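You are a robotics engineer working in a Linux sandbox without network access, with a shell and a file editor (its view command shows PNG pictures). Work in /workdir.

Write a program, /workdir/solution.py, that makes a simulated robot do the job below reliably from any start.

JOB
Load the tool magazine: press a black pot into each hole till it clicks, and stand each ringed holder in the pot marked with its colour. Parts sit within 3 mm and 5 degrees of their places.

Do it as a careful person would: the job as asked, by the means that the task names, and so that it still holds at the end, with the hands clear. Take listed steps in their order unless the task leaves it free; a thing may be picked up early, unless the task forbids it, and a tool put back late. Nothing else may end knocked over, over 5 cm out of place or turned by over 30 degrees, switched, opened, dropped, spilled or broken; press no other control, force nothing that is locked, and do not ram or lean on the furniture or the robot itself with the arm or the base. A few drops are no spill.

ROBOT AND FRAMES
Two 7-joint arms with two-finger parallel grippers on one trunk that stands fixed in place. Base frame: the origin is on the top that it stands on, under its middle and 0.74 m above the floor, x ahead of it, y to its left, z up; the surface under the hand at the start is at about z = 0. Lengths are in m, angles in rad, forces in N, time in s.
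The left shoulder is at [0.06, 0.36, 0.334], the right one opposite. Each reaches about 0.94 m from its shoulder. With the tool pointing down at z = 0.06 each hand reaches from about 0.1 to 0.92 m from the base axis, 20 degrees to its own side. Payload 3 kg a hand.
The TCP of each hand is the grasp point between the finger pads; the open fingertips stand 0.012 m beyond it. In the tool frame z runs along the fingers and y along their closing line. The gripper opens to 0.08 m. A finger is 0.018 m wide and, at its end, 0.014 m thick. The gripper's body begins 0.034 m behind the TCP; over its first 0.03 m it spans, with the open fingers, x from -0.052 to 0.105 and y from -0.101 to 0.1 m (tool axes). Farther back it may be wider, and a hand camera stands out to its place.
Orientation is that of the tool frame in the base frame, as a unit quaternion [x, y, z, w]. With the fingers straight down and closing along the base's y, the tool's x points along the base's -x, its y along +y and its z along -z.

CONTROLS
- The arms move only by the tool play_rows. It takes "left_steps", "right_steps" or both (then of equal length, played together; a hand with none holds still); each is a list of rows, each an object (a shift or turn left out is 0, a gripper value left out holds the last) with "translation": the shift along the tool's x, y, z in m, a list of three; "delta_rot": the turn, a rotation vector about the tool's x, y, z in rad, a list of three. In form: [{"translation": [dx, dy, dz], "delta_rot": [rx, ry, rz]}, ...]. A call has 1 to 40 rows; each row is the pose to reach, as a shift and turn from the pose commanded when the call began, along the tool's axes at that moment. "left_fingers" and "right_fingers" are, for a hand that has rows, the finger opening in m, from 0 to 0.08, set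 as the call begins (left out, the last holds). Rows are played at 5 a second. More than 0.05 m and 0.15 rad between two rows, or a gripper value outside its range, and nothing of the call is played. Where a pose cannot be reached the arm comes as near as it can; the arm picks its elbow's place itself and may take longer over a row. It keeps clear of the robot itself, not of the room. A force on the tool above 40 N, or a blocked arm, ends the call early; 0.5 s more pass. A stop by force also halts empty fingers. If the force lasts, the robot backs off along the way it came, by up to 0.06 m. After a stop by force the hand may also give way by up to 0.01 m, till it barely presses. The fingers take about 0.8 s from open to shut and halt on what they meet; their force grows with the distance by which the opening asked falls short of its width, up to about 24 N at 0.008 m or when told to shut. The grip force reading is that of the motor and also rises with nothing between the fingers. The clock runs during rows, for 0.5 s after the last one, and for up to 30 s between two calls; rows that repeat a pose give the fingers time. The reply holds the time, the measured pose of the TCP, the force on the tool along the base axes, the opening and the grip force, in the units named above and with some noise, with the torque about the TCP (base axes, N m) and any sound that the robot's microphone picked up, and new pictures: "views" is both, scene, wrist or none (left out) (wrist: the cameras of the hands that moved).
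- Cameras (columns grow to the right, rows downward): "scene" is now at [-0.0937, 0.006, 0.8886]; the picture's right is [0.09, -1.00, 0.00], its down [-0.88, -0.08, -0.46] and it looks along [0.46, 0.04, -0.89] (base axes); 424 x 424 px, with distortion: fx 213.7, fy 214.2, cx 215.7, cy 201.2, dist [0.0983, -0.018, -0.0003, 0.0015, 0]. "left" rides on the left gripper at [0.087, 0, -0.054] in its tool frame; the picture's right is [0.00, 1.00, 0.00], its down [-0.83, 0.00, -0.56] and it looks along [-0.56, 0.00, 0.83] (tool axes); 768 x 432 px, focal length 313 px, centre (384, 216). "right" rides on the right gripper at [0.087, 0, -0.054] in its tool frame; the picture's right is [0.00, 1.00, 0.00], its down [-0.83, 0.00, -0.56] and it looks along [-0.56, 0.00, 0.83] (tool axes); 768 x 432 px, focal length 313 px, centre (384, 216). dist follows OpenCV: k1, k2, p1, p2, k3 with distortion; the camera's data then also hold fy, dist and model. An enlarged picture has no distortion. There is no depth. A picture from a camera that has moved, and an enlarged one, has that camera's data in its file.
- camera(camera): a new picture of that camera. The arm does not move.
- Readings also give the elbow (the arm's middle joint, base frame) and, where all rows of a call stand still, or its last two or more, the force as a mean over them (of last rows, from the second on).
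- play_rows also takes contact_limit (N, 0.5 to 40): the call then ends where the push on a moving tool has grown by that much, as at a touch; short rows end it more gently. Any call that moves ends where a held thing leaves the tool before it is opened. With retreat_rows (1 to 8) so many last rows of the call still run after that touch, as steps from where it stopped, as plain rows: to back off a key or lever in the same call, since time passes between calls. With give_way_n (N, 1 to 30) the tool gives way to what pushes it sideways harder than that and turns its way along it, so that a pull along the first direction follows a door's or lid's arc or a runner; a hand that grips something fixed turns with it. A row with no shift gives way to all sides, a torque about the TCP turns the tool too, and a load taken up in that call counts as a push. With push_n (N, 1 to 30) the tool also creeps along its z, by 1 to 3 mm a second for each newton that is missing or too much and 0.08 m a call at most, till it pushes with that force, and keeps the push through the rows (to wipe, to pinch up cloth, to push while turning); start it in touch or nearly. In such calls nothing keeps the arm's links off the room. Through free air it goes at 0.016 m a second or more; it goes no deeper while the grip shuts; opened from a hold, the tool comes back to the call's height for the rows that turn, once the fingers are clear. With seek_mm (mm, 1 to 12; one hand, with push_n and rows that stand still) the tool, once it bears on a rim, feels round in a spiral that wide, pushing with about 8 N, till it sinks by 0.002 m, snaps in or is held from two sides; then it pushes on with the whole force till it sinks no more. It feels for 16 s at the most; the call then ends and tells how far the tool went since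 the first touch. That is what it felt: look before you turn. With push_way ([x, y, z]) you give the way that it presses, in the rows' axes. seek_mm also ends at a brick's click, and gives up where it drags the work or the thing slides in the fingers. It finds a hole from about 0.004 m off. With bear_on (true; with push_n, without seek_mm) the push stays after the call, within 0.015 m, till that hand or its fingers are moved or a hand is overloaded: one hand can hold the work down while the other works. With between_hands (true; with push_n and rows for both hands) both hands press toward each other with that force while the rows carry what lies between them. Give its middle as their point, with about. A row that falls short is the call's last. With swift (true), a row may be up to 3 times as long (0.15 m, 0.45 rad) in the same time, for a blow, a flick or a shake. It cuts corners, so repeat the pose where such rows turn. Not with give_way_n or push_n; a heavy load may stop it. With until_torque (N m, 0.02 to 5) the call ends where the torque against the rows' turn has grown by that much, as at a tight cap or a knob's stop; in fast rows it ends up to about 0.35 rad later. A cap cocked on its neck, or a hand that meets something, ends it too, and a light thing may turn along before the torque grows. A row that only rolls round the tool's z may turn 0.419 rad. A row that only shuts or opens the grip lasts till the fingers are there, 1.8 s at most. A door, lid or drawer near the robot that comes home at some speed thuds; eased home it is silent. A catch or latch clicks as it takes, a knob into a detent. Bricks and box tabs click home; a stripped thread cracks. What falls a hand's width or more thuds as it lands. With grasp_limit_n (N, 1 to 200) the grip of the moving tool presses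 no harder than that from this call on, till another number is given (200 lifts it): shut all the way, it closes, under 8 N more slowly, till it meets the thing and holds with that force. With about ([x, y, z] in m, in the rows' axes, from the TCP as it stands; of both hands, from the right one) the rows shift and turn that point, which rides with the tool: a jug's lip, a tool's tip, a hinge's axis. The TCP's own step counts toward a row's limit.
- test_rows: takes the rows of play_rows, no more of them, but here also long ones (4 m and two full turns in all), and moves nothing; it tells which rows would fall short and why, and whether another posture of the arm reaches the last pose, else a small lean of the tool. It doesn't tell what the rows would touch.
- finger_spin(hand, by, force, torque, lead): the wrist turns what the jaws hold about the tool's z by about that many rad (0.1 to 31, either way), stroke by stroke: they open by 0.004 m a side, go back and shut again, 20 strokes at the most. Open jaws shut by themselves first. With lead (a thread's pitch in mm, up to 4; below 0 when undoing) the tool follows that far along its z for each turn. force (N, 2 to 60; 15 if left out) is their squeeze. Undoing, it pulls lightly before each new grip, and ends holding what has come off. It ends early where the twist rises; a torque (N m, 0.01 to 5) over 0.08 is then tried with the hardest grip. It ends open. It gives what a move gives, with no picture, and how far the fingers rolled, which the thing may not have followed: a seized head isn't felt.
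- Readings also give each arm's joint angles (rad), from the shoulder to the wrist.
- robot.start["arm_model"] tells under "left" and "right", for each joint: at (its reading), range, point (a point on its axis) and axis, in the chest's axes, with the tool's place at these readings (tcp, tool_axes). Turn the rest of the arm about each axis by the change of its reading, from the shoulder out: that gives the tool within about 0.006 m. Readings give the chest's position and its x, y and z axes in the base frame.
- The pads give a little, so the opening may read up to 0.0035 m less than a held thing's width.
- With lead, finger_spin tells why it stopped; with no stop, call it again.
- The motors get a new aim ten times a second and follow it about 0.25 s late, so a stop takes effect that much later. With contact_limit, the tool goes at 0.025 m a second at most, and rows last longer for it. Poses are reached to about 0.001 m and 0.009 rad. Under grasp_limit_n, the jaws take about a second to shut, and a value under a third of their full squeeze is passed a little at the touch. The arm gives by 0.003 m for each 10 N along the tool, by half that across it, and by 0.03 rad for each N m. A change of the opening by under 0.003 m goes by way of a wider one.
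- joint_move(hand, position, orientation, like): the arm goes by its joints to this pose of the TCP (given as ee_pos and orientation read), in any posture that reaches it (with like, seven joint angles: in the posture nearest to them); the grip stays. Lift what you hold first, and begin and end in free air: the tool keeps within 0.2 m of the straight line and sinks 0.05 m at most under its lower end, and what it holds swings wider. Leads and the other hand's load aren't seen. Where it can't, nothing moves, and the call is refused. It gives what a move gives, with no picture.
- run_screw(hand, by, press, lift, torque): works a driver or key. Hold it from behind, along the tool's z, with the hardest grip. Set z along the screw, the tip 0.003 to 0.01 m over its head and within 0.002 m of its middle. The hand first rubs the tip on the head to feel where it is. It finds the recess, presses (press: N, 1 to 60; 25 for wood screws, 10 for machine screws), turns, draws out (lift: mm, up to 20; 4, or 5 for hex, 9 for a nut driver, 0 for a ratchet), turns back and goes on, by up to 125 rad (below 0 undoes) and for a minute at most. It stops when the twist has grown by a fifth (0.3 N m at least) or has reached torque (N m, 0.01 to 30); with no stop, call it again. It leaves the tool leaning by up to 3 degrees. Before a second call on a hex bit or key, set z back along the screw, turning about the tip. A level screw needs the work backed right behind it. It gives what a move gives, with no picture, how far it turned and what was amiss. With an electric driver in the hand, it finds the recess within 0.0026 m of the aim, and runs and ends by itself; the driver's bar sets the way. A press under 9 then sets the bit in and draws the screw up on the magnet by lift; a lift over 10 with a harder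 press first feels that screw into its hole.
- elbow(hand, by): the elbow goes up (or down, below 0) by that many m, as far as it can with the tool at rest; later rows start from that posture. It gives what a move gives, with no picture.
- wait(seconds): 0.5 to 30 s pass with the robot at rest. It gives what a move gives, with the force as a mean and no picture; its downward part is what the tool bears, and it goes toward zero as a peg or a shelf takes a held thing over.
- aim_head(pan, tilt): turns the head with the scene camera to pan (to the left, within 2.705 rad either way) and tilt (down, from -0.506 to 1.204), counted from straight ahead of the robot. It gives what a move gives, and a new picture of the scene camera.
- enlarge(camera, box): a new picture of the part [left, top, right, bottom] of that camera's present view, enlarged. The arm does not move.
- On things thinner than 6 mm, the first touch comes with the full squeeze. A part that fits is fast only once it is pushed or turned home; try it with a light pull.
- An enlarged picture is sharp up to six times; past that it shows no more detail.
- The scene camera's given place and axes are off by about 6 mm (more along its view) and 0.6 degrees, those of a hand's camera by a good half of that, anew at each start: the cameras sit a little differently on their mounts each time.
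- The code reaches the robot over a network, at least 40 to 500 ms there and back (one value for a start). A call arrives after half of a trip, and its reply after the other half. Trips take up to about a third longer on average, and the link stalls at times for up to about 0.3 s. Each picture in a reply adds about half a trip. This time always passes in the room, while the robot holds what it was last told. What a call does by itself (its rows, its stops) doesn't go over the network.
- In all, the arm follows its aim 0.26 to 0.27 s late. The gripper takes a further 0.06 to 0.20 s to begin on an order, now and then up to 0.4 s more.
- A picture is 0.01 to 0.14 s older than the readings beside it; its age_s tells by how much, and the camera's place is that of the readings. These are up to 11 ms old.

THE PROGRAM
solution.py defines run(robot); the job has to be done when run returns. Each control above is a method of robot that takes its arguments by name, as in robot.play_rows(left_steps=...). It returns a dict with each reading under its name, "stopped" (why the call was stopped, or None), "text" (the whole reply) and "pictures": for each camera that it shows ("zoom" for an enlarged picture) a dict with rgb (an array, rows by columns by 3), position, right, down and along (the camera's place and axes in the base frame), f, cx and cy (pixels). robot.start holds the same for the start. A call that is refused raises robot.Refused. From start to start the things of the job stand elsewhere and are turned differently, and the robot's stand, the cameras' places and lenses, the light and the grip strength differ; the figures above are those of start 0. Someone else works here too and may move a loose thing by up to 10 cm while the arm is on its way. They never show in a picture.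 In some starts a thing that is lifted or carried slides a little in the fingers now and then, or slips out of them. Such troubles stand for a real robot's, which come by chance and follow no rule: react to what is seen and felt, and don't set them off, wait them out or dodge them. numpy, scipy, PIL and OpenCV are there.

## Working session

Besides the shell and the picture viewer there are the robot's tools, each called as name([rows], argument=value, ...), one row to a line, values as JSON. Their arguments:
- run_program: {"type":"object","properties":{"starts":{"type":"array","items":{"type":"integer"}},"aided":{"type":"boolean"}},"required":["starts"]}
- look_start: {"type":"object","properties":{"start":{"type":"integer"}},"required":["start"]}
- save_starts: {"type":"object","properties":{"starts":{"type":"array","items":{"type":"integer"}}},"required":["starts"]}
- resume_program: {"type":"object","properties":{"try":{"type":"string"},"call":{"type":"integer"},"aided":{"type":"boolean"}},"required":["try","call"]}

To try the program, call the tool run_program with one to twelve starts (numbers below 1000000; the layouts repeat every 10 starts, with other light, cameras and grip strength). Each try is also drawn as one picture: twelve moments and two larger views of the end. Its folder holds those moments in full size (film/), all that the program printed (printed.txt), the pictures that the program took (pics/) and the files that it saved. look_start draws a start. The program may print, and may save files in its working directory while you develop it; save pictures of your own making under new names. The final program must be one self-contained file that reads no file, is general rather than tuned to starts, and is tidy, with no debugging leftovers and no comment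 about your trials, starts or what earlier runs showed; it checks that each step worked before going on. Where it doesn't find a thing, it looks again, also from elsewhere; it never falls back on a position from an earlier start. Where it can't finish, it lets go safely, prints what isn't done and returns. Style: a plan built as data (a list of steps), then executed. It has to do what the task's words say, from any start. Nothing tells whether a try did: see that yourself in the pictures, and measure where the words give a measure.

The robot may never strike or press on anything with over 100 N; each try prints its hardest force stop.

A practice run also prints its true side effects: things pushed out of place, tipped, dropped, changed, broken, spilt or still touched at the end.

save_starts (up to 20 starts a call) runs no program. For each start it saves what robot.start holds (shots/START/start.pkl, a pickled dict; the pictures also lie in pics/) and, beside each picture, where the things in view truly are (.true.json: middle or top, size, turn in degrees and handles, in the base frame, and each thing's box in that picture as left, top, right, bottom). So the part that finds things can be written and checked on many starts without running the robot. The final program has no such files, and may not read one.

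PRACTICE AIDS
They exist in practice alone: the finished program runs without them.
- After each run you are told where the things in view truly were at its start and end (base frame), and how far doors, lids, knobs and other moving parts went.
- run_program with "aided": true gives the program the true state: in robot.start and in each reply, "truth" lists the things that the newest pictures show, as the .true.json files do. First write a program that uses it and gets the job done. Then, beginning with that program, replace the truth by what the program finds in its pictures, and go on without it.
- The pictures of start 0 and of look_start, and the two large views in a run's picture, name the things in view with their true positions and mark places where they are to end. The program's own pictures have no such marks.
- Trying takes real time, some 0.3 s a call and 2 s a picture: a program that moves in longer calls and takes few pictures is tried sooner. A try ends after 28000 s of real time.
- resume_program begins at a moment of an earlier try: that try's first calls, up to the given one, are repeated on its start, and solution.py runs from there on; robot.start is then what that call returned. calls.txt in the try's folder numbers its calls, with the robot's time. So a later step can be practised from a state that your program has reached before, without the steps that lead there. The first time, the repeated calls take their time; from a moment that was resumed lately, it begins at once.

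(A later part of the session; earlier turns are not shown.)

```bash
cd /workdir && ls && wc -l src/*.py && cat b.sh && cat src/a_base.py src/b_arm.py
```

```text
__pycache__
aid1.py
aid2.py
b.sh
cal0.py
dv.py
ed.py
fz.py
hooks.py
lg.sh
lib0.py
lr.sh
mont.py
old
pics
runs
shots
side.py
sim
sim.py
solution.py
spy.py
src
start0
t1.py
t2.py
t20.py
t21.py
t22.py
t23.py
t24.py
t25.py
t26.py
t27.py
t28.py
t29.py
t3.py
t4.py
t5.py
t6.py
t7.py
t8.py
t9.py
v
x1.py
x2.py
  212 src/a_base.py
  240 src/b_arm.py
  276 src/c_view.py
  253 src/d_parts.py
  161 src/e_scene.py
  185 src/f_plan.py
  433 src/g_job.py
 1760 total
#!/bin/bash
cd /workdir; cat src/*.py $@ > solution.py; python3 -m py_compile solution.py; python3 -m pyflakes solution.py 2>/dev/null | head; wc -l solution.py
"""Load the tool magazine: click a pot into each hole, then stand each holder in its pot.

The hand cameras are first calibrated on the magazine's colour dots. Each part is then found,
measured from close by, gripped, measured again in the fingers, and set in by feel.
Lengths are in m, angles in rad, forces in N.
"""
import re
from collections import Counter, namedtuple
from contextlib import suppress
from itertools import product

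import cv2
import numpy as np
from scipy.ndimage import gaussian_filter1d
from scipy.optimize import least_squares
from scipy.spatial.transform import Rotation

# ---------------------------------------------------------------------------- geometry

UP = np.array([0.0, 0.0, 1.0])
TOOL_DOWN = np.diag([-1.0, 1.0, -1.0])
Pose = namedtuple("Pose", "at axes")


class Trouble(Exception):
    """A step did not work; it may be tried again after a new look at the table."""


class Snag(Trouble):
    """A step did not work, but nothing is out of place; it may be tried again at once."""


class Blocked(Trouble):
    """A step cannot be begun as things are; it may be possible after another."""


def norm(v):
    return np.linalg.norm(v, axis=-1)


def unit(v):
    v = np.asarray(v, float)
    return v / np.maximum(norm(v), 1e-12)[..., None]


def level(angle):
    """Horizontal unit vectors with these headings."""
    return np.stack([np.cos(angle), np.sin(angle), np.zeros_like(angle)], -1)


def around(count):
    return np.arange(count) * 2 * np.pi / count


def wrap(angle):
    return (angle + np.pi) % (2 * np.pi) - np.pi


def turn(vector):
    return Rotation.from_rotvec(vector).as_matrix()


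def turn_of(matrix):
    return Rotation.from_matrix(matrix).as_rotvec()


def angle_between(a, b):
    return np.arctan2(norm(np.cross(a, b)), np.dot(a, b))


def swing(a, b):
    """The smallest rotation vector that takes direction a to direction b."""
    pivot = np.cross(a, b)
    if norm(pivot) < 1e-9:
        pivot = np.cross(a, [0.0, 1.0, 0.0] if abs(a[1]) < 0.9 else [1.0, 0.0, 0.0])
    return unit(pivot) * angle_between(a, b)


def tool_axes(heading, lean, axis=UP):
    """Tool axes that close across an axis; the hand leans off it toward heading, camera on top."""
    side = turn(swing(UP, axis)) @ level(float(heading))
    x = np.sin(lean) * axis - np.cos(lean) * side
    z = -np.cos(lean) * axis - np.sin(lean) * side
    return np.stack([x, np.cross(z, x), z], 1)


def shifted(pose, by):
    return Pose(pose.at + by, pose.axes)


def at_height(pose, z):
    return shifted(pose, UP * (z - pose.at[2]))


# ---------------------------------------------------------------------------- the things

DISC_TOP, DISC_UNDERSIDE, DISC_RADIUS = 0.044, 0.028, 0.142
HOLE_CIRCLE = 0.105
DOT_CIRCLE, DOT_RADIUS, DOT_RISE = 0.066, 0.0125, 0.0005
MARK_INSIDE, MARK_ANGLE = 0.132, 0.21  # inner radius and half the arc of the colour marks on the rim
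RING_LOW, RING_HIGH, RING_RADIUS = 0.039, 0.047, 0.0187
POT_TOP, BORE_RADIUS = 0.026, 0.0157
POT_SLOPE = 0.25  # of the axis of a pot that lies on its side
PAD_AHEAD, PALM_BEHIND = 0.004, 0.034
FINGERTIP = np.array([0.009, 0.0, 0.012])  # a corner of it in the tool frame

# lean: angle between the hand and the part's axis; height: of the pads' middle over the part's foot.
Grip = namedtuple("Grip", "lean height width cost")
AWKWARD = 10.0  # the cost of a grip that is only used where no other is left
# sections: (low, high, radius at low, radius at high); seat: its foot over the disc's top when in place.
Shape = namedtuple("Shape", "name sections middle seat grips")


def grips_across(height, width, leans, cost=0.0):
    return tuple(Grip(np.radians(lean), height, width, cost + 1 + abs(lean - 54) / 60) for lean in leans)


def holder_shape(name, nose_top, top, nose_wide, nose_narrow, cutter):
    sections = ((0.0, 0.02, 0.014, 0.015), (0.02, RING_LOW, 0.0195, 0.02),
                (RING_LOW, RING_HIGH, RING_RADIUS, RING_RADIUS),
                (RING_HIGH, nose_top, nose_wide, nose_narrow), (nose_top, top, cutter, cutter))
    long_cutter = top - nose_top > 0.038
    from_above = Grip(0.0, top + 0.002 - PALM_BEHIND - PAD_AHEAD, 2 * nose_narrow + 0.002, 3.0 * long_cutter)
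    return Shape(name, sections, 0.043, -0.010, (
        from_above, *grips_across(0.037, 0.04, (54, 48, 62, 70, 80, 90, 105, 120, -90)),
        *grips_across(0.009, 0.029, (70, 90, 115, -90), AWKWARD),
        *grips_across(nose_top - 0.012, 2 * nose_narrow + 0.004, (70, 90, 115, -90), AWKWARD)))


POT = Shape("pot", ((0.0, 0.016, 0.02, 0.02), (0.016, POT_TOP, 0.024, 0.024)), 0.021, -0.016, (
    Grip(0.0, 0.0267, 0.048, 0.0), *grips_across(0.029, 0.048, (20,)),
    *grips_across(0.021, 0.048, (48, 54, 70, 100, -76), 1.0), *grips_across(0.009, 0.04, (150, -135), 1.0)))
HOLDERS = {shape.name: shape for shape in (
    holder_shape("red", 0.078, 0.114, 0.0117, 0.0093, 0.0045),
    holder_shape("teal", 0.086, 0.114, 0.0093, 0.0062, 0.0016),
    holder_shape("yellow", 0.073, 0.105, 0.0104, 0.0083, 0.0035),
    holder_shape("purple", 0.091, 0.128, 0.0106, 0.0071, 0.0025),
    holder_shape("green", 0.077, 0.116, 0.0125, 0.0102, 0.0055),
    holder_shape("orange", 0.071, 0.112, 0.0087, 0.0066, 0.0020),
    holder_shape("blue", 0.088, 0.116, 0.0113, 0.0082, 0.0035),
    holder_shape("pink", 0.083, 0.102, 0.0085, 0.0054, 0.0013),
    holder_shape("white", 0.074, 0.100, 0.0097, 0.0073, 0.0025))}
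COLOURS = list(HOLDERS)


class Part(namedtuple("Part", "shape foot axis")):
    """A pot or a holder: where the middle of its foot is, and which way its axis points."""

    def point(self, height):
        return self.foot + height * self.axis

    @property
    def middle(self):
        return self.point(self.shape.middle)

    @property
    def tilt(self):
        return angle_between(self.axis, UP)

    def at_height(self, z):
        return self._replace(foot=np.r_[self.foot[:2], z])

    def seen_from(self, pose):
        return Part(self.shape, (self.foot - pose.at) @ pose.axes, self.axis @ pose.axes)

    def carried_to(self, pose):
        return Part(self.shape, pose.at + pose.axes @ self.foot, pose.axes @ self.axis)

    def skin(self):
        """Points all over its surface."""
        rings = []
        for low, high, first, last in self.shape.sections:
            for share in np.linspace(0, 1, 2 + int((high - low) / 0.012)):
                radius = first + share * (last - first)
                rings.append(radius * level(around(16 if radius > 0.013 else 6)) + UP * (low + share * (high - low)))
        return self.foot + np.vstack(rings) @ turn(swing(UP, self.axis)).T

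    def distance(self, points):
        """How far points are from its surface (below 0 inside)."""
        along = (points - self.foot) @ self.axis
        out = norm(points - self.foot - along[..., None] * self.axis)
        best = np.inf
        for low, high, first, last in self.shape.sections:
            a = np.maximum(low - along, along - high)
            r = out - np.interp(along, (low, high), (first, last))
            best = np.minimum(best, np.where((a > 0) & (r > 0), np.hypot(a, r), np.maximum(a, r)))
        return best


class Magazine(namedtuple("Magazine", "centre heading")):
    """The middle of the disc's top and the heading of its first hole."""

    def spots(self, radius, rise=0.0):
        return self.centre + radius * level(self.heading + around(len(COLOURS))) + UP * rise

    def dots(self):
        return self.spots(DOT_CIRCLE, DOT_RISE)

    def webs(self):
        """The spots of bare disc between the holes."""
        return self._replace(heading=self.heading + np.pi / len(COLOURS)).spots(HOLE_CIRCLE)

    def seated(self, shape, hole):
        return Part(shape, self.spots(HOLE_CIRCLE, shape.seat)[hole], UP)

    def skin(self):
        top = [radius * level(around(int(radius * 450) + 1)) + UP * 0.005 * (radius < 0.03)
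               for radius in np.linspace(0, DISC_RADIUS, 11)]
        rim = DISC_RADIUS * level(around(128))
        return self.centre + np.vstack([*top[:-1], rim, rim + UP * (DISC_UNDERSIDE - DISC_TOP)])


# ---------------------------------------------------------------------------- the arms

CAMERA_AT = np.array([0.087, 0.0, -0.054])
CAMERA_ALONG = np.array([-0.5618, 0.0, 0.8272])
CAMERA_LEAN = 0.597  # with the hand leaning so far, its camera looks straight down
CORNERS = np.array(list(product((-1, 1), repeat=3)))
FOREARM_RADIUS = 0.065
MIDLINE = 0.05  # the y that parts the arms' halves of the table
RIGHT_LIMIT = -0.60  # the arms stay left of this y, as a wall runs along the table's right side
BACK_LIMIT = -0.02  # the elbows stay ahead of this x, as a fence stands behind the robot


def hand_boxes(opening):
    """The hand as boxes in the tool frame: their middles and half sizes."""
    half = opening / 2
    spans = [((-0.020, 0.020), (-0.103, 0.103), (-0.110, -PALM_BEHIND)),  # palm
             ((-0.052, -0.020), (-0.017, 0.017), (-0.083, -0.042)),  # box behind the palm
             ((0.076, 0.106), (-0.014, 0.014), (-0.084, -0.050)),  # camera
             ((0.020, 0.113), (-0.014, 0.014), (-0.098, -0.072)),  # camera arm
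             ((-0.030, 0.030), (-0.103, 0.103), (-0.152, -0.085)),  # cable and handle
             ((-0.045, 0.045), (-0.045, 0.045), (-0.260, -0.104))]  # wrist
    for sign in (-1, 1):
        spans += [((-0.009, 0.009), (sign * half, sign * (half + 0.014)), (-0.006, 0.012)),
                  ((-0.010, 0.010), (sign * (half + 0.008), sign * (half + 0.020)), (-0.016, -0.006)),
                  ((-0.011, 0.011), (sign * (half + 0.012), sign * (half + 0.027)), (-PALM_BEHIND, -0.016))]
    spans = np.array(spans)
    return spans.mean(2), np.abs(spans[..., 1] - spans[..., 0]) / 2


def fills(load, opening):
    """Whether a part, given in the tool frame, is as wide between the pads as the fingers are open."""
    middle = load.point((PAD_AHEAD * UP - load.foot) @ load.axis)[1]
    pad = product(np.linspace(-0.008, 0.008, 5), [middle + opening / 2], np.linspace(-0.004, 0.011, 5))
    return abs(load.distance(np.array(list(pad))).min()) < 0.0025


def stacked(poses):
    return np.array([pose.at for pose in poses]), np.array([pose.axes for pose in poses])


def hand_gap(poses, opening, points, load=None):
    """For each pose, the smallest gap between the hand (with its load) and the points, table or wall."""
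    at, axes = stacked(poses)
    middles, halves = hand_boxes(opening)
    corners = (middles[:, None] + halves[:, None] * CORNERS).reshape(-1, 3)
    gaps = ((axes[:, 1:] @ corners.T).min(2) + at[:, 1:] - (RIGHT_LIMIT, 0.0)).min(1, initial=0.03)
    if load is not None:
        corners = np.vstack([corners, load.skin()[::3]])
    for k in range(len(poses)):
        reach = at[k] + corners @ axes[k].T
        near = ((points > reach.min(0) - 0.03) & (points < reach.max(0) + 0.03)).all(1)
        if near.any():
            local = (points[near] - at[k]) @ axes[k]
            gaps[k] = min(gaps[k], norm(np.maximum(np.abs(local[:, None] - middles) - halves, 0)).min())
            if load is not None:
                gaps[k] = min(gaps[k], load.distance(local).min())
    return gaps


class Arm:
    """One arm: its kinematics, its moves and its latest readings."""

    def __init__(self, robot, side):
        self.robot, self.side, self.reply = robot, side, robot.start
        model = robot.start["arm_model"][side]
        chest, chest_axes = np.array(robot.start["chest position"]), np.array(robot.start["chest axes"])
        self.joints_at, self.limits = np.array(model["at"]), np.array(model["range"])
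        self.pivots = chest + np.array(model["point"]) @ chest_axes
        self.hinges = unit(np.array(model["axis"]) @ chest_axes)
        self.tool = Pose(chest + np.array(model["tcp"]) @ chest_axes, (np.array(model["tool_axes"]) @ chest_axes).T)
        self.shoulder = self.pivots[0]
        self.outward = np.sign(self.shoulder[1])
        self.aim = self.pose
        self.fingers = 0.08
        self.load = self.gripped = None  # the part in the fingers, in the tool frame: now, and as it was gripped
        self.misses = 0  # how often this load has failed to go home
        self.way_out = UP
        self.heard = []  # the sounds of the pots' catches, each with where the hand was
        self.camera = Camera()

    @property
    def pose(self):
        return Pose(np.array(self.reply[self.side + "_ee_pos"], float),
                    Rotation.from_quat(self.reply[self.side + "_orientation"]).as_matrix())

    @property
    def opening(self):
        return self.reply[self.side + "_opening"]

    @property
    def force(self):
        return np.array(self.reply[self.side + "_force"])

    def bearing(self, at):
        return np.arctan2(at[..., 1] - self.shoulder[1], at[..., 0] - self.shoulder[0])

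    def attitude(self, pose):
        """The tool's tilt (two numbers) and its heading, unwrapped round the middle of the wrist's range."""
        tilt = swing(-UP, pose.axes[:, 2])
        flat = turn(-tilt) @ pose.axes @ TOOL_DOWN
        middle = self.bearing(pose.at) - self.outward * np.pi / 4
        return np.r_[tilt[:2], middle + wrap(np.arctan2(flat[1, 0], flat[0, 0]) - middle)]

    def forward(self, joints):
        """Joint points, joint axes and the tool's place and axes for rows of joint angles."""
        axes, shift = np.tile(np.eye(3), (len(joints), 1, 1)), np.zeros((len(joints), 3))
        pivots, hinges = [], []
        for pivot, hinge, angle in zip(self.pivots, self.hinges, (joints - self.joints_at).T):
            pivots.append(axes @ pivot + shift)
            hinges.append(axes @ hinge)
            axes = axes @ turn(angle[:, None] * hinge)
            shift = pivots[-1] - axes @ pivot
        return np.stack(pivots, 1), np.stack(hinges, 1), axes @ self.tool.at + shift, axes @ self.tool.axes

    def solve(self, poses, spare=0.1):
        """Elbow-up postures: whether each pose is in reach with some angle to spare, and the joint points."""
        at, axes = stacked(poses)
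        bearing = self.bearing(at)
        joints = np.tile([0.0, 0.2, 0.0, 2.1, 0.0, 1.0, 0.0], (len(poses), 1))
        joints[:, 0] = -self.outward * bearing
        joints[:, 6] = self.outward * (np.array([self.attitude(pose)[2] for pose in poses]) - bearing)
        for _ in range(25):
            pivots, hinges, now_at, now_axes = self.forward(joints)
            error = np.hstack([at - now_at, 0.3 * turn_of(axes @ now_axes.transpose(0, 2, 1))])
            slope = np.concatenate([np.cross(hinges, now_at[:, None] - pivots), 0.3 * hinges], 2)
            slope[:, 2] = 0
            step = np.linalg.solve(slope @ slope.transpose(0, 2, 1) + 2e-4 * np.eye(7), slope @ error[..., None])[..., 0]
            joints += step / np.maximum(1, np.abs(step).max(1, keepdims=True) / 0.4)
        inside = ((joints > self.limits[:, 0] + spare) & (joints < self.limits[:, 1] - 0.7 * spare)).all(1)
        twist = np.abs(joints[:, 4]) + spare
        steady = (joints[:, 5] > 0.02 + spare) | ((twist < 0.6) & (joints[:, 3] < 2.65 - spare))
        bent = (joints[:, 3] > 0.65 + spare) & (twist < 2.1)
        own_side = self.outward * (at[:, 1] - MIDLINE) > -0.24
        in_room = np.minimum(pivots[:, 5, 1] - 0.07 - RIGHT_LIMIT, pivots[:, 3, 0] - BACK_LIMIT) > 0.1 * spare
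        return inside & steady & bent & own_side & in_room & (norm(error) < 0.002), pivots

    def gaps(self, poses, opening, points, load=None, spare=0.1):
        """For each pose the smallest gap of hand, load and forearm; -1 where it is out of reach."""
        reached, pivots = self.solve(poses, spare)
        gaps = np.full(len(poses), -1.0)
        if reached.any():
            gaps[reached] = hand_gap([poses[k] for k in np.flatnonzero(reached)], opening, points, load)
        for k in np.flatnonzero(gaps > 0):
            wrist, forearm = pivots[k, 5], pivots[k, 3] - pivots[k, 5]
            offset = points[points[:, 2] > wrist[2] - 0.1] - wrist
            share = np.clip(offset @ forearm / (forearm @ forearm), 0, 1)
            gaps[k] = min(gaps[k], norm(offset - share[:, None] * forearm).min(initial=wrist[2]) - FOREARM_RADIUS)
        return gaps

    def between(self, route, step, twist=0.13):
        """Poses along a route in steps no longer than these, the first pose left out."""
        poses = []
        for start, end in zip(route, route[1:]):
            first, last = self.attitude(start), self.attitude(end)
            change = norm(last[:2] - first[:2]) + abs(last[2] - first[2])
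            count = int(max(norm(end.at - start.at) / step, change / twist)) + 1
            for share in np.arange(1, count + 1) / count:
                now = first + share * (last - first)
                poses.append(Pose(start.at + share * (end.at - start.at),
                                  turn(np.r_[now[:2], 0]) @ turn(UP * now[2]) @ TOOL_DOWN))
        return poses

    def play(self, poses, fingers=None, **options):
        """Play the poses as rows; gives why the arm stopped early, or None."""
        if fingers is not None:
            self.fingers = options[self.side + "_fingers"] = float(np.clip(fingers, 0, 0.08))
        while poses:
            rows = []
            for pose in poses[:40]:
                twist = turn_of(self.aim.axes.T @ pose.axes)
                if norm(twist) > 2.8:
                    break
                rows.append({"translation": ((pose.at - self.aim.at) @ self.aim.axes).tolist(),
                             "delta_rot": twist.tolist()})
            try:
                self.reply = self.robot.play_rows(**{self.side + "_steps": rows}, **options)
            except self.robot.Refused as refusal:
                raise Trouble(f"a move was refused: {refusal}") from refusal
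            lowest = min(self.aim.at, self.pose.at, key=lambda at: at[2])
            self.heard += [(sound, lowest) for sound in re.findall("snap|pop", str(self.reply.get("heard")))]
            stopped = self.reply["stopped"]
            self.aim, poses = self.pose if stopped else poses[len(rows) - 1], poses[len(rows):]
            if self.load and "left the tool" in str(stopped):
                self.set_fingers(0.0)
            if self.load and self.opening < 0.0018:
                name, self.load, self.misses = self.load.shape.name, None, 0
                raise Trouble(f"the {name} part slipped from the fingers")
            if stopped:
                return stopped
        return None

    def move(self, *route, fingers=None, step=0.045):
        """Go through free air along the route."""
        corners = [pose for pose in route[:-1] for _ in range(2)]
        stopped = self.play(self.between([self.aim, *corners, route[-1]], step), fingers)
        if stopped:
            raise Trouble(f"the {self.side} arm was {stopped}")
        miss = self.pose.at - self.aim.at
        if norm(miss) > 0.008:
            self.aim = self.pose
            raise Trouble(f"the {self.side} arm fell short by {norm(miss) * 1000:.0f} mm")
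        twist = turn_of(self.pose.axes @ self.aim.axes.T)
        self.aim = Pose(self.aim.at + 0.5 * miss, turn(0.3 * twist) @ self.aim.axes)

    def settle(self, pose):
        """Go to a pose nearby and correct what is left of the error."""
        for _ in range(3):
            self.move(pose, step=0.02)
            if norm(self.pose.at - pose.at) < 0.0008:
                break

    def feel(self, pose, limit=5.0, step=0.003):
        """Go slowly toward a pose; tells whether something was touched on the way."""
        return bool(self.play(self.between([self.aim, pose], step), contact_limit=limit))

    def raise_elbow(self):
        """Bring the elbow back up if it has swung out to the side."""
        if norm(self.reply[self.side + "_elbow"] - self.solve([self.pose])[1][0, 3]) > 0.13:
            with suppress(self.robot.Refused):
                self.reply = self.robot.elbow(hand=self.side, by=0.15)

    def seek(self):
        """Feel round for the hole under the load and push it in."""
        self.play([self.aim] * 2, push_n=10, seek_mm=4, push_way=(-UP @ self.aim.axes).tolist())
        self.aim = self.pose

    def relax(self):
        """Give way to what pushes the tool sideways or up."""
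        push = np.r_[self.force[:2], max(self.force[2] - 2, 0)]
        if norm(push) > 1.5:
            self.play([shifted(self.aim, unit(push) * min(0.0003 * norm(push), 0.0015))])

    def set_fingers(self, opening):
        self.play([self.aim] * 3, opening)

    def look(self):
        picture = self.robot.camera(camera=self.side)["pictures"][self.side]
        return View(picture, self.camera, self.pose, self.opening)
```

```bash
cd /workdir && cat src/g_job.py
```

```text
# ---------------------------------------------------------------------------- the job

# (x, y from the midline toward the arm's own side, lean) of the hand for pictures of its half of the table
SURVEY = ((0.40, 0.47, CAMERA_LEAN), (0.65, 0.47, 0.3), (0.65, 0.14, 0.3), (0.46, 0.20, CAMERA_LEAN))
WIDER_SURVEY = ((0.52, 0.02, CAMERA_LEAN), (0.56, 0.32, CAMERA_LEAN), (0.54, 0.50, CAMERA_LEAN),
                (0.30, 0.50, 0.75), (0.34, 0.34, 0.75))
# (heading, lean, distance) of the hand for pictures of the magazine
ROUND_THE_MAGAZINE = ((0.0, 0.55, 0.33), (-0.9, 0.0, 0.3), (1.3, 0.3, 0.3), (2.6, 0.0, 0.3))
TRIES = 10

Step = namedtuple("Step", "words shape hole side")


class Job:
    """Carries out a plan."""

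    def __init__(self, robot, plan):
        self.robot, self.plan, self.scene = robot, plan, Scene()
        self.arms = {side: Arm(robot, side) for side in ("left", "right")}
        self.overviews = {}
        self.catches = {}  # for each hole, the last sound of its catch
        self.tries = Counter()
        self.surveys = 0

    # ---- getting about

    def travel(self, arm, goals, fingers=None):
        """Go to the first of the goals to which there is a clear way; gives its index."""
        opening = arm.opening if fingers is None else max(fingers, arm.opening)
        for index, goal in enumerate(goals):
            if route := plan_route(self.scene, arm, goal, opening):
                arm.way_out = UP
                arm.move(*route, fingers=fingers, step=0.03 if arm.load else 0.045)
                arm.raise_elbow()
                return index
        raise Trouble(f"there is no clear way for the {arm.side} arm")

    def rise(self, arm):
        """Back out from among the things, as far as the arm reaches."""
        if arm.aim.at[2] < LOOK_HEIGHT - 0.01:
            way = arm.between([arm.aim, backed_off(arm.aim, UP if arm.load else arm.way_out)], 0.01)
            reached = np.flatnonzero(arm.solve(way, spare=0.0)[0])
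            arm.move(way[reached[-1] if len(reached) else -1], step=0.025)

    def lift(self, arm, slide=np.zeros(3)):
        """Slide the load so far and raise it to the height at which it is carried."""
        freed = shifted(arm.aim, slide)
        rise = CARRY_HEIGHT - arm.load.carried_to(freed).skin()[:, 2].min()
        if rise > 0.012:
            arm.move(freed, shifted(freed, rise * UP), step=0.02)

    def park(self, arm):
        rest = Pose(np.array([0.42, MIDLINE + 0.5 * arm.outward, 0.33]), tool_axes(0, 0.3))
        if differs(arm.aim, rest, 0.02, 0.1):
            self.rise(arm)
            self.travel(arm, [rest])

    def other(self, arm):
        return next(other for other in self.arms.values() if other is not arm)

    # ---- looking about

    def pictures(self, arm, poses):
        self.park(self.other(arm))
        self.rise(arm)
        views = []
        for pose, gap in zip(poses, arm.gaps(poses, 0.08, self.scene.obstacles(), arm.load)):
            if gap > GOOD_GAP:
                self.travel(arm, [pose], None if arm.load else 0.08)
                views.append(arm.look())
                if arm.load:
                    views[-1].hide(arm.load.carried_to(arm.pose))
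        return views

    def table_pictures(self, arm, spots):
        """Pictures from above, each time from somewhat different places."""
        self.surveys += 1
        shift = 0.02 * level(2.4 * self.surveys) + [0, MIDLINE, 0]
        farthest = 0.52 if arm.load else np.inf
        return self.pictures(arm, [Pose(shift + [min(x, farthest), y * arm.outward, 0.31], tool_axes(0, lean))
                                   for x, y, lean in spots])

    def magazine_pictures(self, arm):
        poses = []
        for heading, lean, distance in ROUND_THE_MAGAZINE:
            axes = tool_axes(-arm.outward * heading, lean)
            poses.append(Pose(self.scene.magazine.centre - axes @ (CAMERA_AT + distance * CAMERA_ALONG), axes))
        return self.pictures(arm, poses)

    def calibrate(self, arm):
        """Find the magazine, and learn from it how the arm's camera sits and shows colours."""
        for spots in (SURVEY, SURVEY + WIDER_SURVEY, SURVEY + WIDER_SURVEY):
            overview = self.overviews[arm.side] = self.table_pictures(arm, spots)
            self.scene.magazine = next(filter(None, map(spot_magazine, reversed(overview))), self.scene.magazine)
            close = self.magazine_pictures(arm) if self.scene.magazine else []
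            spotted = [(view, magazine) for view in close if (magazine := spot_magazine(view))]
            if len(spotted) > 1:
                learn_paints(*zip(*spotted))
                self.scene.magazine, agree, in_sight = fit_magazine(close + overview, spotted[0][1], calibrate=True)
                if agree > 0.7 * in_sight:
                    return
        raise Trouble("the magazine was not found")

    def survey(self, arm):
        """Look for all loose parts, from more and more places while one is missing."""
        views, held = [], [it.load for it in self.arms.values() if it.load]
        for who, spots in product((arm, self.other(arm)), (SURVEY, WIDER_SURVEY)):
            new = self.table_pictures(who, spots)
            if spots is SURVEY and not held:
                self.overviews[who.side] = new
                self.scene.map_table(sum(self.overviews.values(), []))
            views += new if spots is SURVEY else new + self.magazine_pictures(who)
            if not self.scene.update(views, held) or held:
                return
        self.scene.mirages.clear()

    def check_surroundings(self, view, target):
        """Make sure that the loose parts in a picture have not been moved."""
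        for part in self.scene.loose:
            if part is not target and norm(part.middle - view.at) < 0.38:
                sighting = fit_part([view], part, 0.005, others=self.scene.neighbours(part))
                if sighting.seen > 45 and sighting.sureness < 0.4:
                    raise Trouble(f"a {part.shape.name} part is no longer where it was")

    def measure(self, part, views):
        """Measure a loose part anew."""
        scene = self.scene
        sighting = fit_part(views, part, (0.004, 0.004, 0.003), others=scene.neighbours(part))
        latest = fit_part(views[-1:], sighting.part, 0.002, 0.02, scene.neighbours(part))
        scene.loose = [other for other in scene.loose if other is not part]
        if sighting.sureness < 0.42 or latest.sureness < 0.33:
            scene.mirages.append(part)
            raise Trouble(f"the {part.shape.name} part is no longer where it was")
        scene.loose.append(squared(sighting.part))
        return scene.loose[-1]

    def measure_load(self, arm, in_doubt=False):
        """See how the part sits in the fingers; gives the picture."""
        view = arm.look()
        sighting = fit_load(view, arm.gripped, arm.pose, arm.opening, 0.003)
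        if sighting.sureness < LIKELY or in_doubt:
            swivelled = fit_load(view, arm.gripped, arm.pose, arm.opening, 0.1)
            plain = angle_between(swivelled.part.axis, sighting.part.axis) > 0.1
            if swivelled.sureness > sighting.sureness + (0.03 if in_doubt else 0.15 if plain else 1.0):
                sighting, arm.gripped = swivelled, swivelled.part.seen_from(arm.pose)
        if sighting.sureness > 0.33 or not fills(arm.load, arm.opening):
            arm.load = sighting.part.seen_from(arm.pose)
        return view

    # ---- handling a part

    def pick(self, step, insist):
        """Take up a part for the step, with insist by any means; gives the arm that holds it."""
        scene, own = self.scene, self.arms[step.side]
        seat = scene.magazine.seated(step.shape, step.hole)
        parts = sorted((it for it in scene.loose if it.shape is step.shape), key=lambda it: norm(it.foot - seat.foot))
        insist |= all(part.tilt > 0.5 and norm(part.middle - scene.magazine.centre) < 0.24 for part in parts)
        pairs = list(product((own, self.other(own))[:1 + insist], parts))
        for dearest in (AWKWARD, np.inf)[:1 + insist]:
            for arm, part in pairs:
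                if choice := plan_pick(scene, arm, part, step.hole, dearest):
                    self.grasp(arm, part, *choice, wary=self.tries[step] < 2)
                    return arm
            for arm, part in pairs if insist and (self.tries[step] < TRIES / 2 or dearest > AWKWARD) else ():
                if choice := plan_drag(scene, arm, part, dearest):
                    self.drag(arm, part, *choice)
                    raise Trouble("its part had to be pulled clear first")
        raise Blocked("there is no room for the hand" if parts else "its part was not found")

    def approach(self, arm, stance, fingers):
        """Go to where the way into a stance begins; gives a picture from there."""
        self.park(self.other(arm))
        self.travel(arm, [backed_off(stance.pose, stance.way_out)], fingers)
        arm.way_out = stance.way_out
        return arm.look()

    def drag(self, arm, planned, stance, shift):
        """Press lightly on a part and pull it along."""
        part = self.measure(planned, [self.approach(arm, stance, 0.05)])
        pose = shifted(stance.pose, part.middle - planned.middle)
        arm.move(shifted(pose, 0.02 * stance.way_out), fingers=0.0, step=0.02)
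        if arm.feel(shifted(pose, -0.008 * stance.way_out), 4.0):
            arm.move(shifted(arm.aim, -0.002 * UP))
            arm.feel(shifted(arm.aim, shift), 15.0, 0.004)

    def grasp(self, arm, planned, grip, stance, wary):
        """Close in on a part, measuring it on the way, grip it and lift it."""
        load = held_with(planned.shape, grip)
        self.scene.failed_grips.append(stance.pose)
        part, views = planned, [self.approach(arm, stance, grip.width + FINGER_ROOM)]
        if wary:
            self.check_surroundings(views[0], part)
        for out in (0.06, 0.008, 0.0):
            part = self.measure(part, views)
            pose = pose_holding(load, part, stance.pose.axes)
            if differs(pose, stance.pose, 0.007, 0.07):
                raise Snag(f"the {part.shape.name} part is not quite where it was thought to be")
            if out > 0.02:
                arm.move(shifted(pose, out * stance.way_out), step=0.03)
            elif arm.feel(shifted(pose, out * stance.way_out), 4.0, 0.005) and norm(arm.pose.at - pose.at) > 0.003:
                raise Trouble("the hand touched something on its way to the part")
            if out:
                views.append(arm.look())
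        arm.set_fingers(0.0)
        if not grip.width - 0.007 < arm.opening < grip.width + 0.004:
            arm.set_fingers(grip.width + FINGER_ROOM)
            raise Trouble(f"the fingers did not close on the {part.shape.name} part")
        self.scene.loose.pop()
        self.scene.failed_grips.pop()
        held = part.seen_from(arm.pose)
        arm.load = arm.gripped = held._replace(foot=held.foot * (1, 0, 1), axis=unit(held.axis * (1, 0, 1)))
        self.lift(arm, plan_lift(self.scene, part))
        self.measure_load(arm)

    def line_up(self, arm, place):
        """Hold the load exactly over its place; gives the pose in which it would be there."""
        for _ in range(4):
            view, goal = self.measure_load(arm), place.part
            if place.hole is not None:
                if not self.scene.refit_magazine([view], [arm.load.carried_to(arm.pose)]):
                    raise Trouble("the magazine is no longer where it was")
                goal = self.scene.magazine.seated(goal.shape, place.hole)
            pose = pose_holding(arm.load, goal, arm.pose.axes)
            over = shifted(pose, HOVER * UP)
            if differs(over, arm.pose, 0.015, 0.1):
                raise Snag(f"the {goal.shape.name} part has shifted in the fingers")
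            close = not differs(over, arm.pose, 0.003, 0.03)
            arm.settle(over)
            if close:
                return pose
        raise Snag("the part could not be lined up")

    def is_latched(self, hole):
        """Whether the last thing heard from the hole's catch was its click."""
        for arm in self.arms.values():
            for sound, at in arm.heard:
                self.catches[norm(self.scene.magazine.spots(HOLE_CIRCLE) - at).argmin()] = sound
            arm.heard = []
        return self.catches.get(hole) == "snap"

    def set_in(self, arm, pose, hole):
        """Lower the load into the hole by feel and press till the pot's catch clicks; tells whether it went in."""
        def short():
            return arm.pose.at[2] - pose.at[2]

        is_pot = arm.load.shape is POT
        if is_pot and self.is_latched(hole):
            del self.catches[hole]
        arm.feel(shifted(pose, -0.008 * UP), 5.0 if is_pot else 3.5)
        if short() > (0.006 if is_pot else 0.011) and not (is_pot and self.is_latched(hole)):
            arm.seek()
        elif short() > 0.003 and not is_pot:
            arm.relax()
            arm.feel(at_height(arm.aim, pose.at[2]), 7.0, 0.002)
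        if short() > (0.01 if is_pot else 0.014):
            return False
        for force in (9.0, 11.0, 13.0):
            if not self.is_latched(hole):
                arm.relax()
                arm.feel(shifted(arm.aim, -0.008 * UP), force, 0.001)
        return True

    def set_down(self, arm, pose):
        """Lower a part onto the table; tells whether it met it at about the right height."""
        return arm.feel(shifted(pose, -0.012 * UP), 3.5) and arm.pose.at[2] < pose.at[2] + 0.014

    def let_go(self, arm):
        arm.relax()
        part, arm.load, arm.misses = arm.load.carried_to(arm.pose), None, 0
        self.scene.loose.append(part)
        arm.set_fingers(arm.opening + FINGER_ROOM - 0.002)
        self.rise(arm)
        return part

    def put(self, arm, step):
        """Put the load in its seat, or else where it can be taken up better."""
        self.lift(arm)
        scene, carried = self.scene, arm.load.carried_to(arm.pose)
        place, options = deliveries(scene, arm, carried, step.hole, [(arm.load, arm.opening)], scene.obstacles())
        if not place:
            raise Trouble("there is no room to put the part down")
        heading = arm.attitude(arm.aim)[2]
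        choices = sorted(options[0], key=lambda it: it.cost + 0.4 * abs(it.heading - heading))[:5]
        stance = choices[self.travel(arm, [shifted(it.pose, HOVER * UP) for it in choices])]
        pose = self.line_up(arm, place)
        if not (self.set_down(arm, pose) if place.hole is None else self.set_in(arm, pose, place.hole)):
            self.lift(arm)
            self.measure_load(arm, in_doubt=True)
            raise Snag(f"the {step.shape.name} part did not go home")
        arm.way_out = stance.way_out
        arm.load = arm.load.carried_to(arm.pose).at_height(place.part.foot[2]).seen_from(arm.pose)
        part = self.let_go(arm)
        part = self.measure(part, [arm.look()])
        if place.hole == step.hole:
            if not scene.is_seated(part, step.hole):
                raise Trouble(f"the {step.shape.name} part did not stay in its place")
            scene.loose.pop()
            scene.loaded.add((step.shape, step.hole))

    # ---- the plan

    def is_done(self, step):
        return (step.shape, step.hole) in self.scene.loaded

    def carrier(self):
        return next((arm for arm in self.arms.values() if arm.load), None)

    def attempt(self, step, insist):
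        """Work at a step until it is done, is blocked or has been tried too often."""
        while step in self.open_steps():
            try:
                self.put(self.carrier() or self.pick(step, insist), step)
            except Blocked as reason:
                print(f"Putting off: {step.words} ({reason}).")
                return
            except Trouble as trouble:
                print(f"Trying again: {step.words} ({trouble}).")
                self.persist(self.recover, not isinstance(trouble, Snag))
            self.tries[step] += 1
            if not self.carrier():
                self.check_catches()
        self.empty_hands()

    def persist(self, action, *arguments):
        """Do something that is harmless to repeat, until it works."""
        for _ in range(3):
            try:
                return action(*arguments)
            except Trouble as trouble:
                print(f"Once more ({trouble}).")
        return action(*arguments)

    def recover(self, look_again):
        """Get clear and, if need be, see where things are now."""
        arm = self.carrier() or min(self.arms.values(), key=lambda it: it.aim.at[2])
        arm.misses += bool(arm.load)
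        if look_again:
            arm.set_fingers(arm.fingers)
            if arm.load:
                self.measure_load(arm, in_doubt=True)
            self.survey(arm)
        elif not arm.load:
            self.rise(arm)

    def empty_hands(self):
        if arm := self.carrier():
            arm.feel(shifted(arm.aim, -UP * arm.load.carried_to(arm.pose).skin()[:, 2].min()), 3.5)
            self.let_go(arm)

    def inspect(self):
        """Look at the loaded magazine from all sides; what is not in its place counts as loose again."""
        scene = self.scene
        views = self.magazine_pictures(self.arms["left"])
        scene.refit_magazine(views)
        for shape, hole in [it for it in scene.loaded if it[0] is not POT]:
            seat = scene.magazine.seated(shape, hole)
            sighting = fit_part(views, seat, 0.005, 0.08, scene.neighbours(seat))
            if sighting.sureness < 0.42 or not scene.is_seated(sighting.part, hole):
                scene.loaded.remove((shape, hole))
                scene.loose.append(sighting.part)

    def check_catches(self):
        """If a catch has popped open, the uppermost part in its hole has to be pressed in anew."""
        scene = self.scene
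        for hole, shape in enumerate(HOLDERS.values()):
            if (POT, hole) in scene.loaded and not self.is_latched(hole):
                top = shape if (shape, hole) in scene.loaded else POT
                if not is_taken(scene.magazine.seated(shape, hole).middle, scene.loose, 0.0):
                    scene.loaded.remove((top, hole))
                    scene.loose.append(scene.magazine.seated(top, hole))

    def open_steps(self):
        return [step for step in self.plan if not self.is_done(step) and self.tries[step] < TRIES
                and (step.shape is POT or (POT, step.hole) in self.scene.loaded)]

    def nearness(self, step):
        """Orders the steps so that no part has to be carried past those that are already loaded."""
        return self.scene.magazine.spots(HOLE_CIRCLE)[step.hole, 1] * self.arms[step.side].outward

    def advance(self, steps):
        """Work at the first of these steps that can be begun; tells whether there was one."""
        for insist in (False, True):
            before = self.open_steps()
            waiting = [step for step in steps if step in before]
            for step in waiting:
                self.attempt(step, insist)
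                if self.open_steps() != before:
                    return True
            if waiting and not insist:
                self.persist(self.survey, self.arms[waiting[0].side])
        return False

    def execute(self):
        for arm in self.arms.values():
            self.persist(self.calibrate, arm)
        overviews = sum(self.overviews.values(), [])
        self.scene.map_table(overviews)
        if self.scene.update(overviews, []):
            self.persist(self.survey, self.arms["right"])
        for _ in range(3):
            for steps in ([step for step in self.plan if step.shape is POT], sorted(self.plan, key=self.nearness)):
                while self.advance(steps):
                    pass
            before = len(self.scene.loaded)
            self.persist(self.inspect)
            if len(self.scene.loaded) == before:
                break

    def finish(self):
        self.empty_hands()
        for arm in self.arms.values():
            self.persist(self.park, arm)


def build_plan():
    pots = [Step(f"press a pot into the {colour} hole till it clicks", POT, hole, "right")
            for hole, colour in enumerate(COLOURS)]
    holders = [Step(f"stand the {colour}-ringed holder in its pot", HOLDERS[colour], hole, "left")
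               for hole, colour in enumerate(COLOURS)]
    return pots + holders


def run(robot):
    plan = build_plan()
    job = Job(robot, plan)
    for stage in (job.execute, job.finish):
        try:
            stage()
        except Trouble as trouble:
            print(f"Stopping: {trouble}.")
    undone = [step.words for step in plan if not job.is_done(step)]
    print("Not done: " + "; ".join(undone) + "." if undone else "The magazine is loaded.")
```

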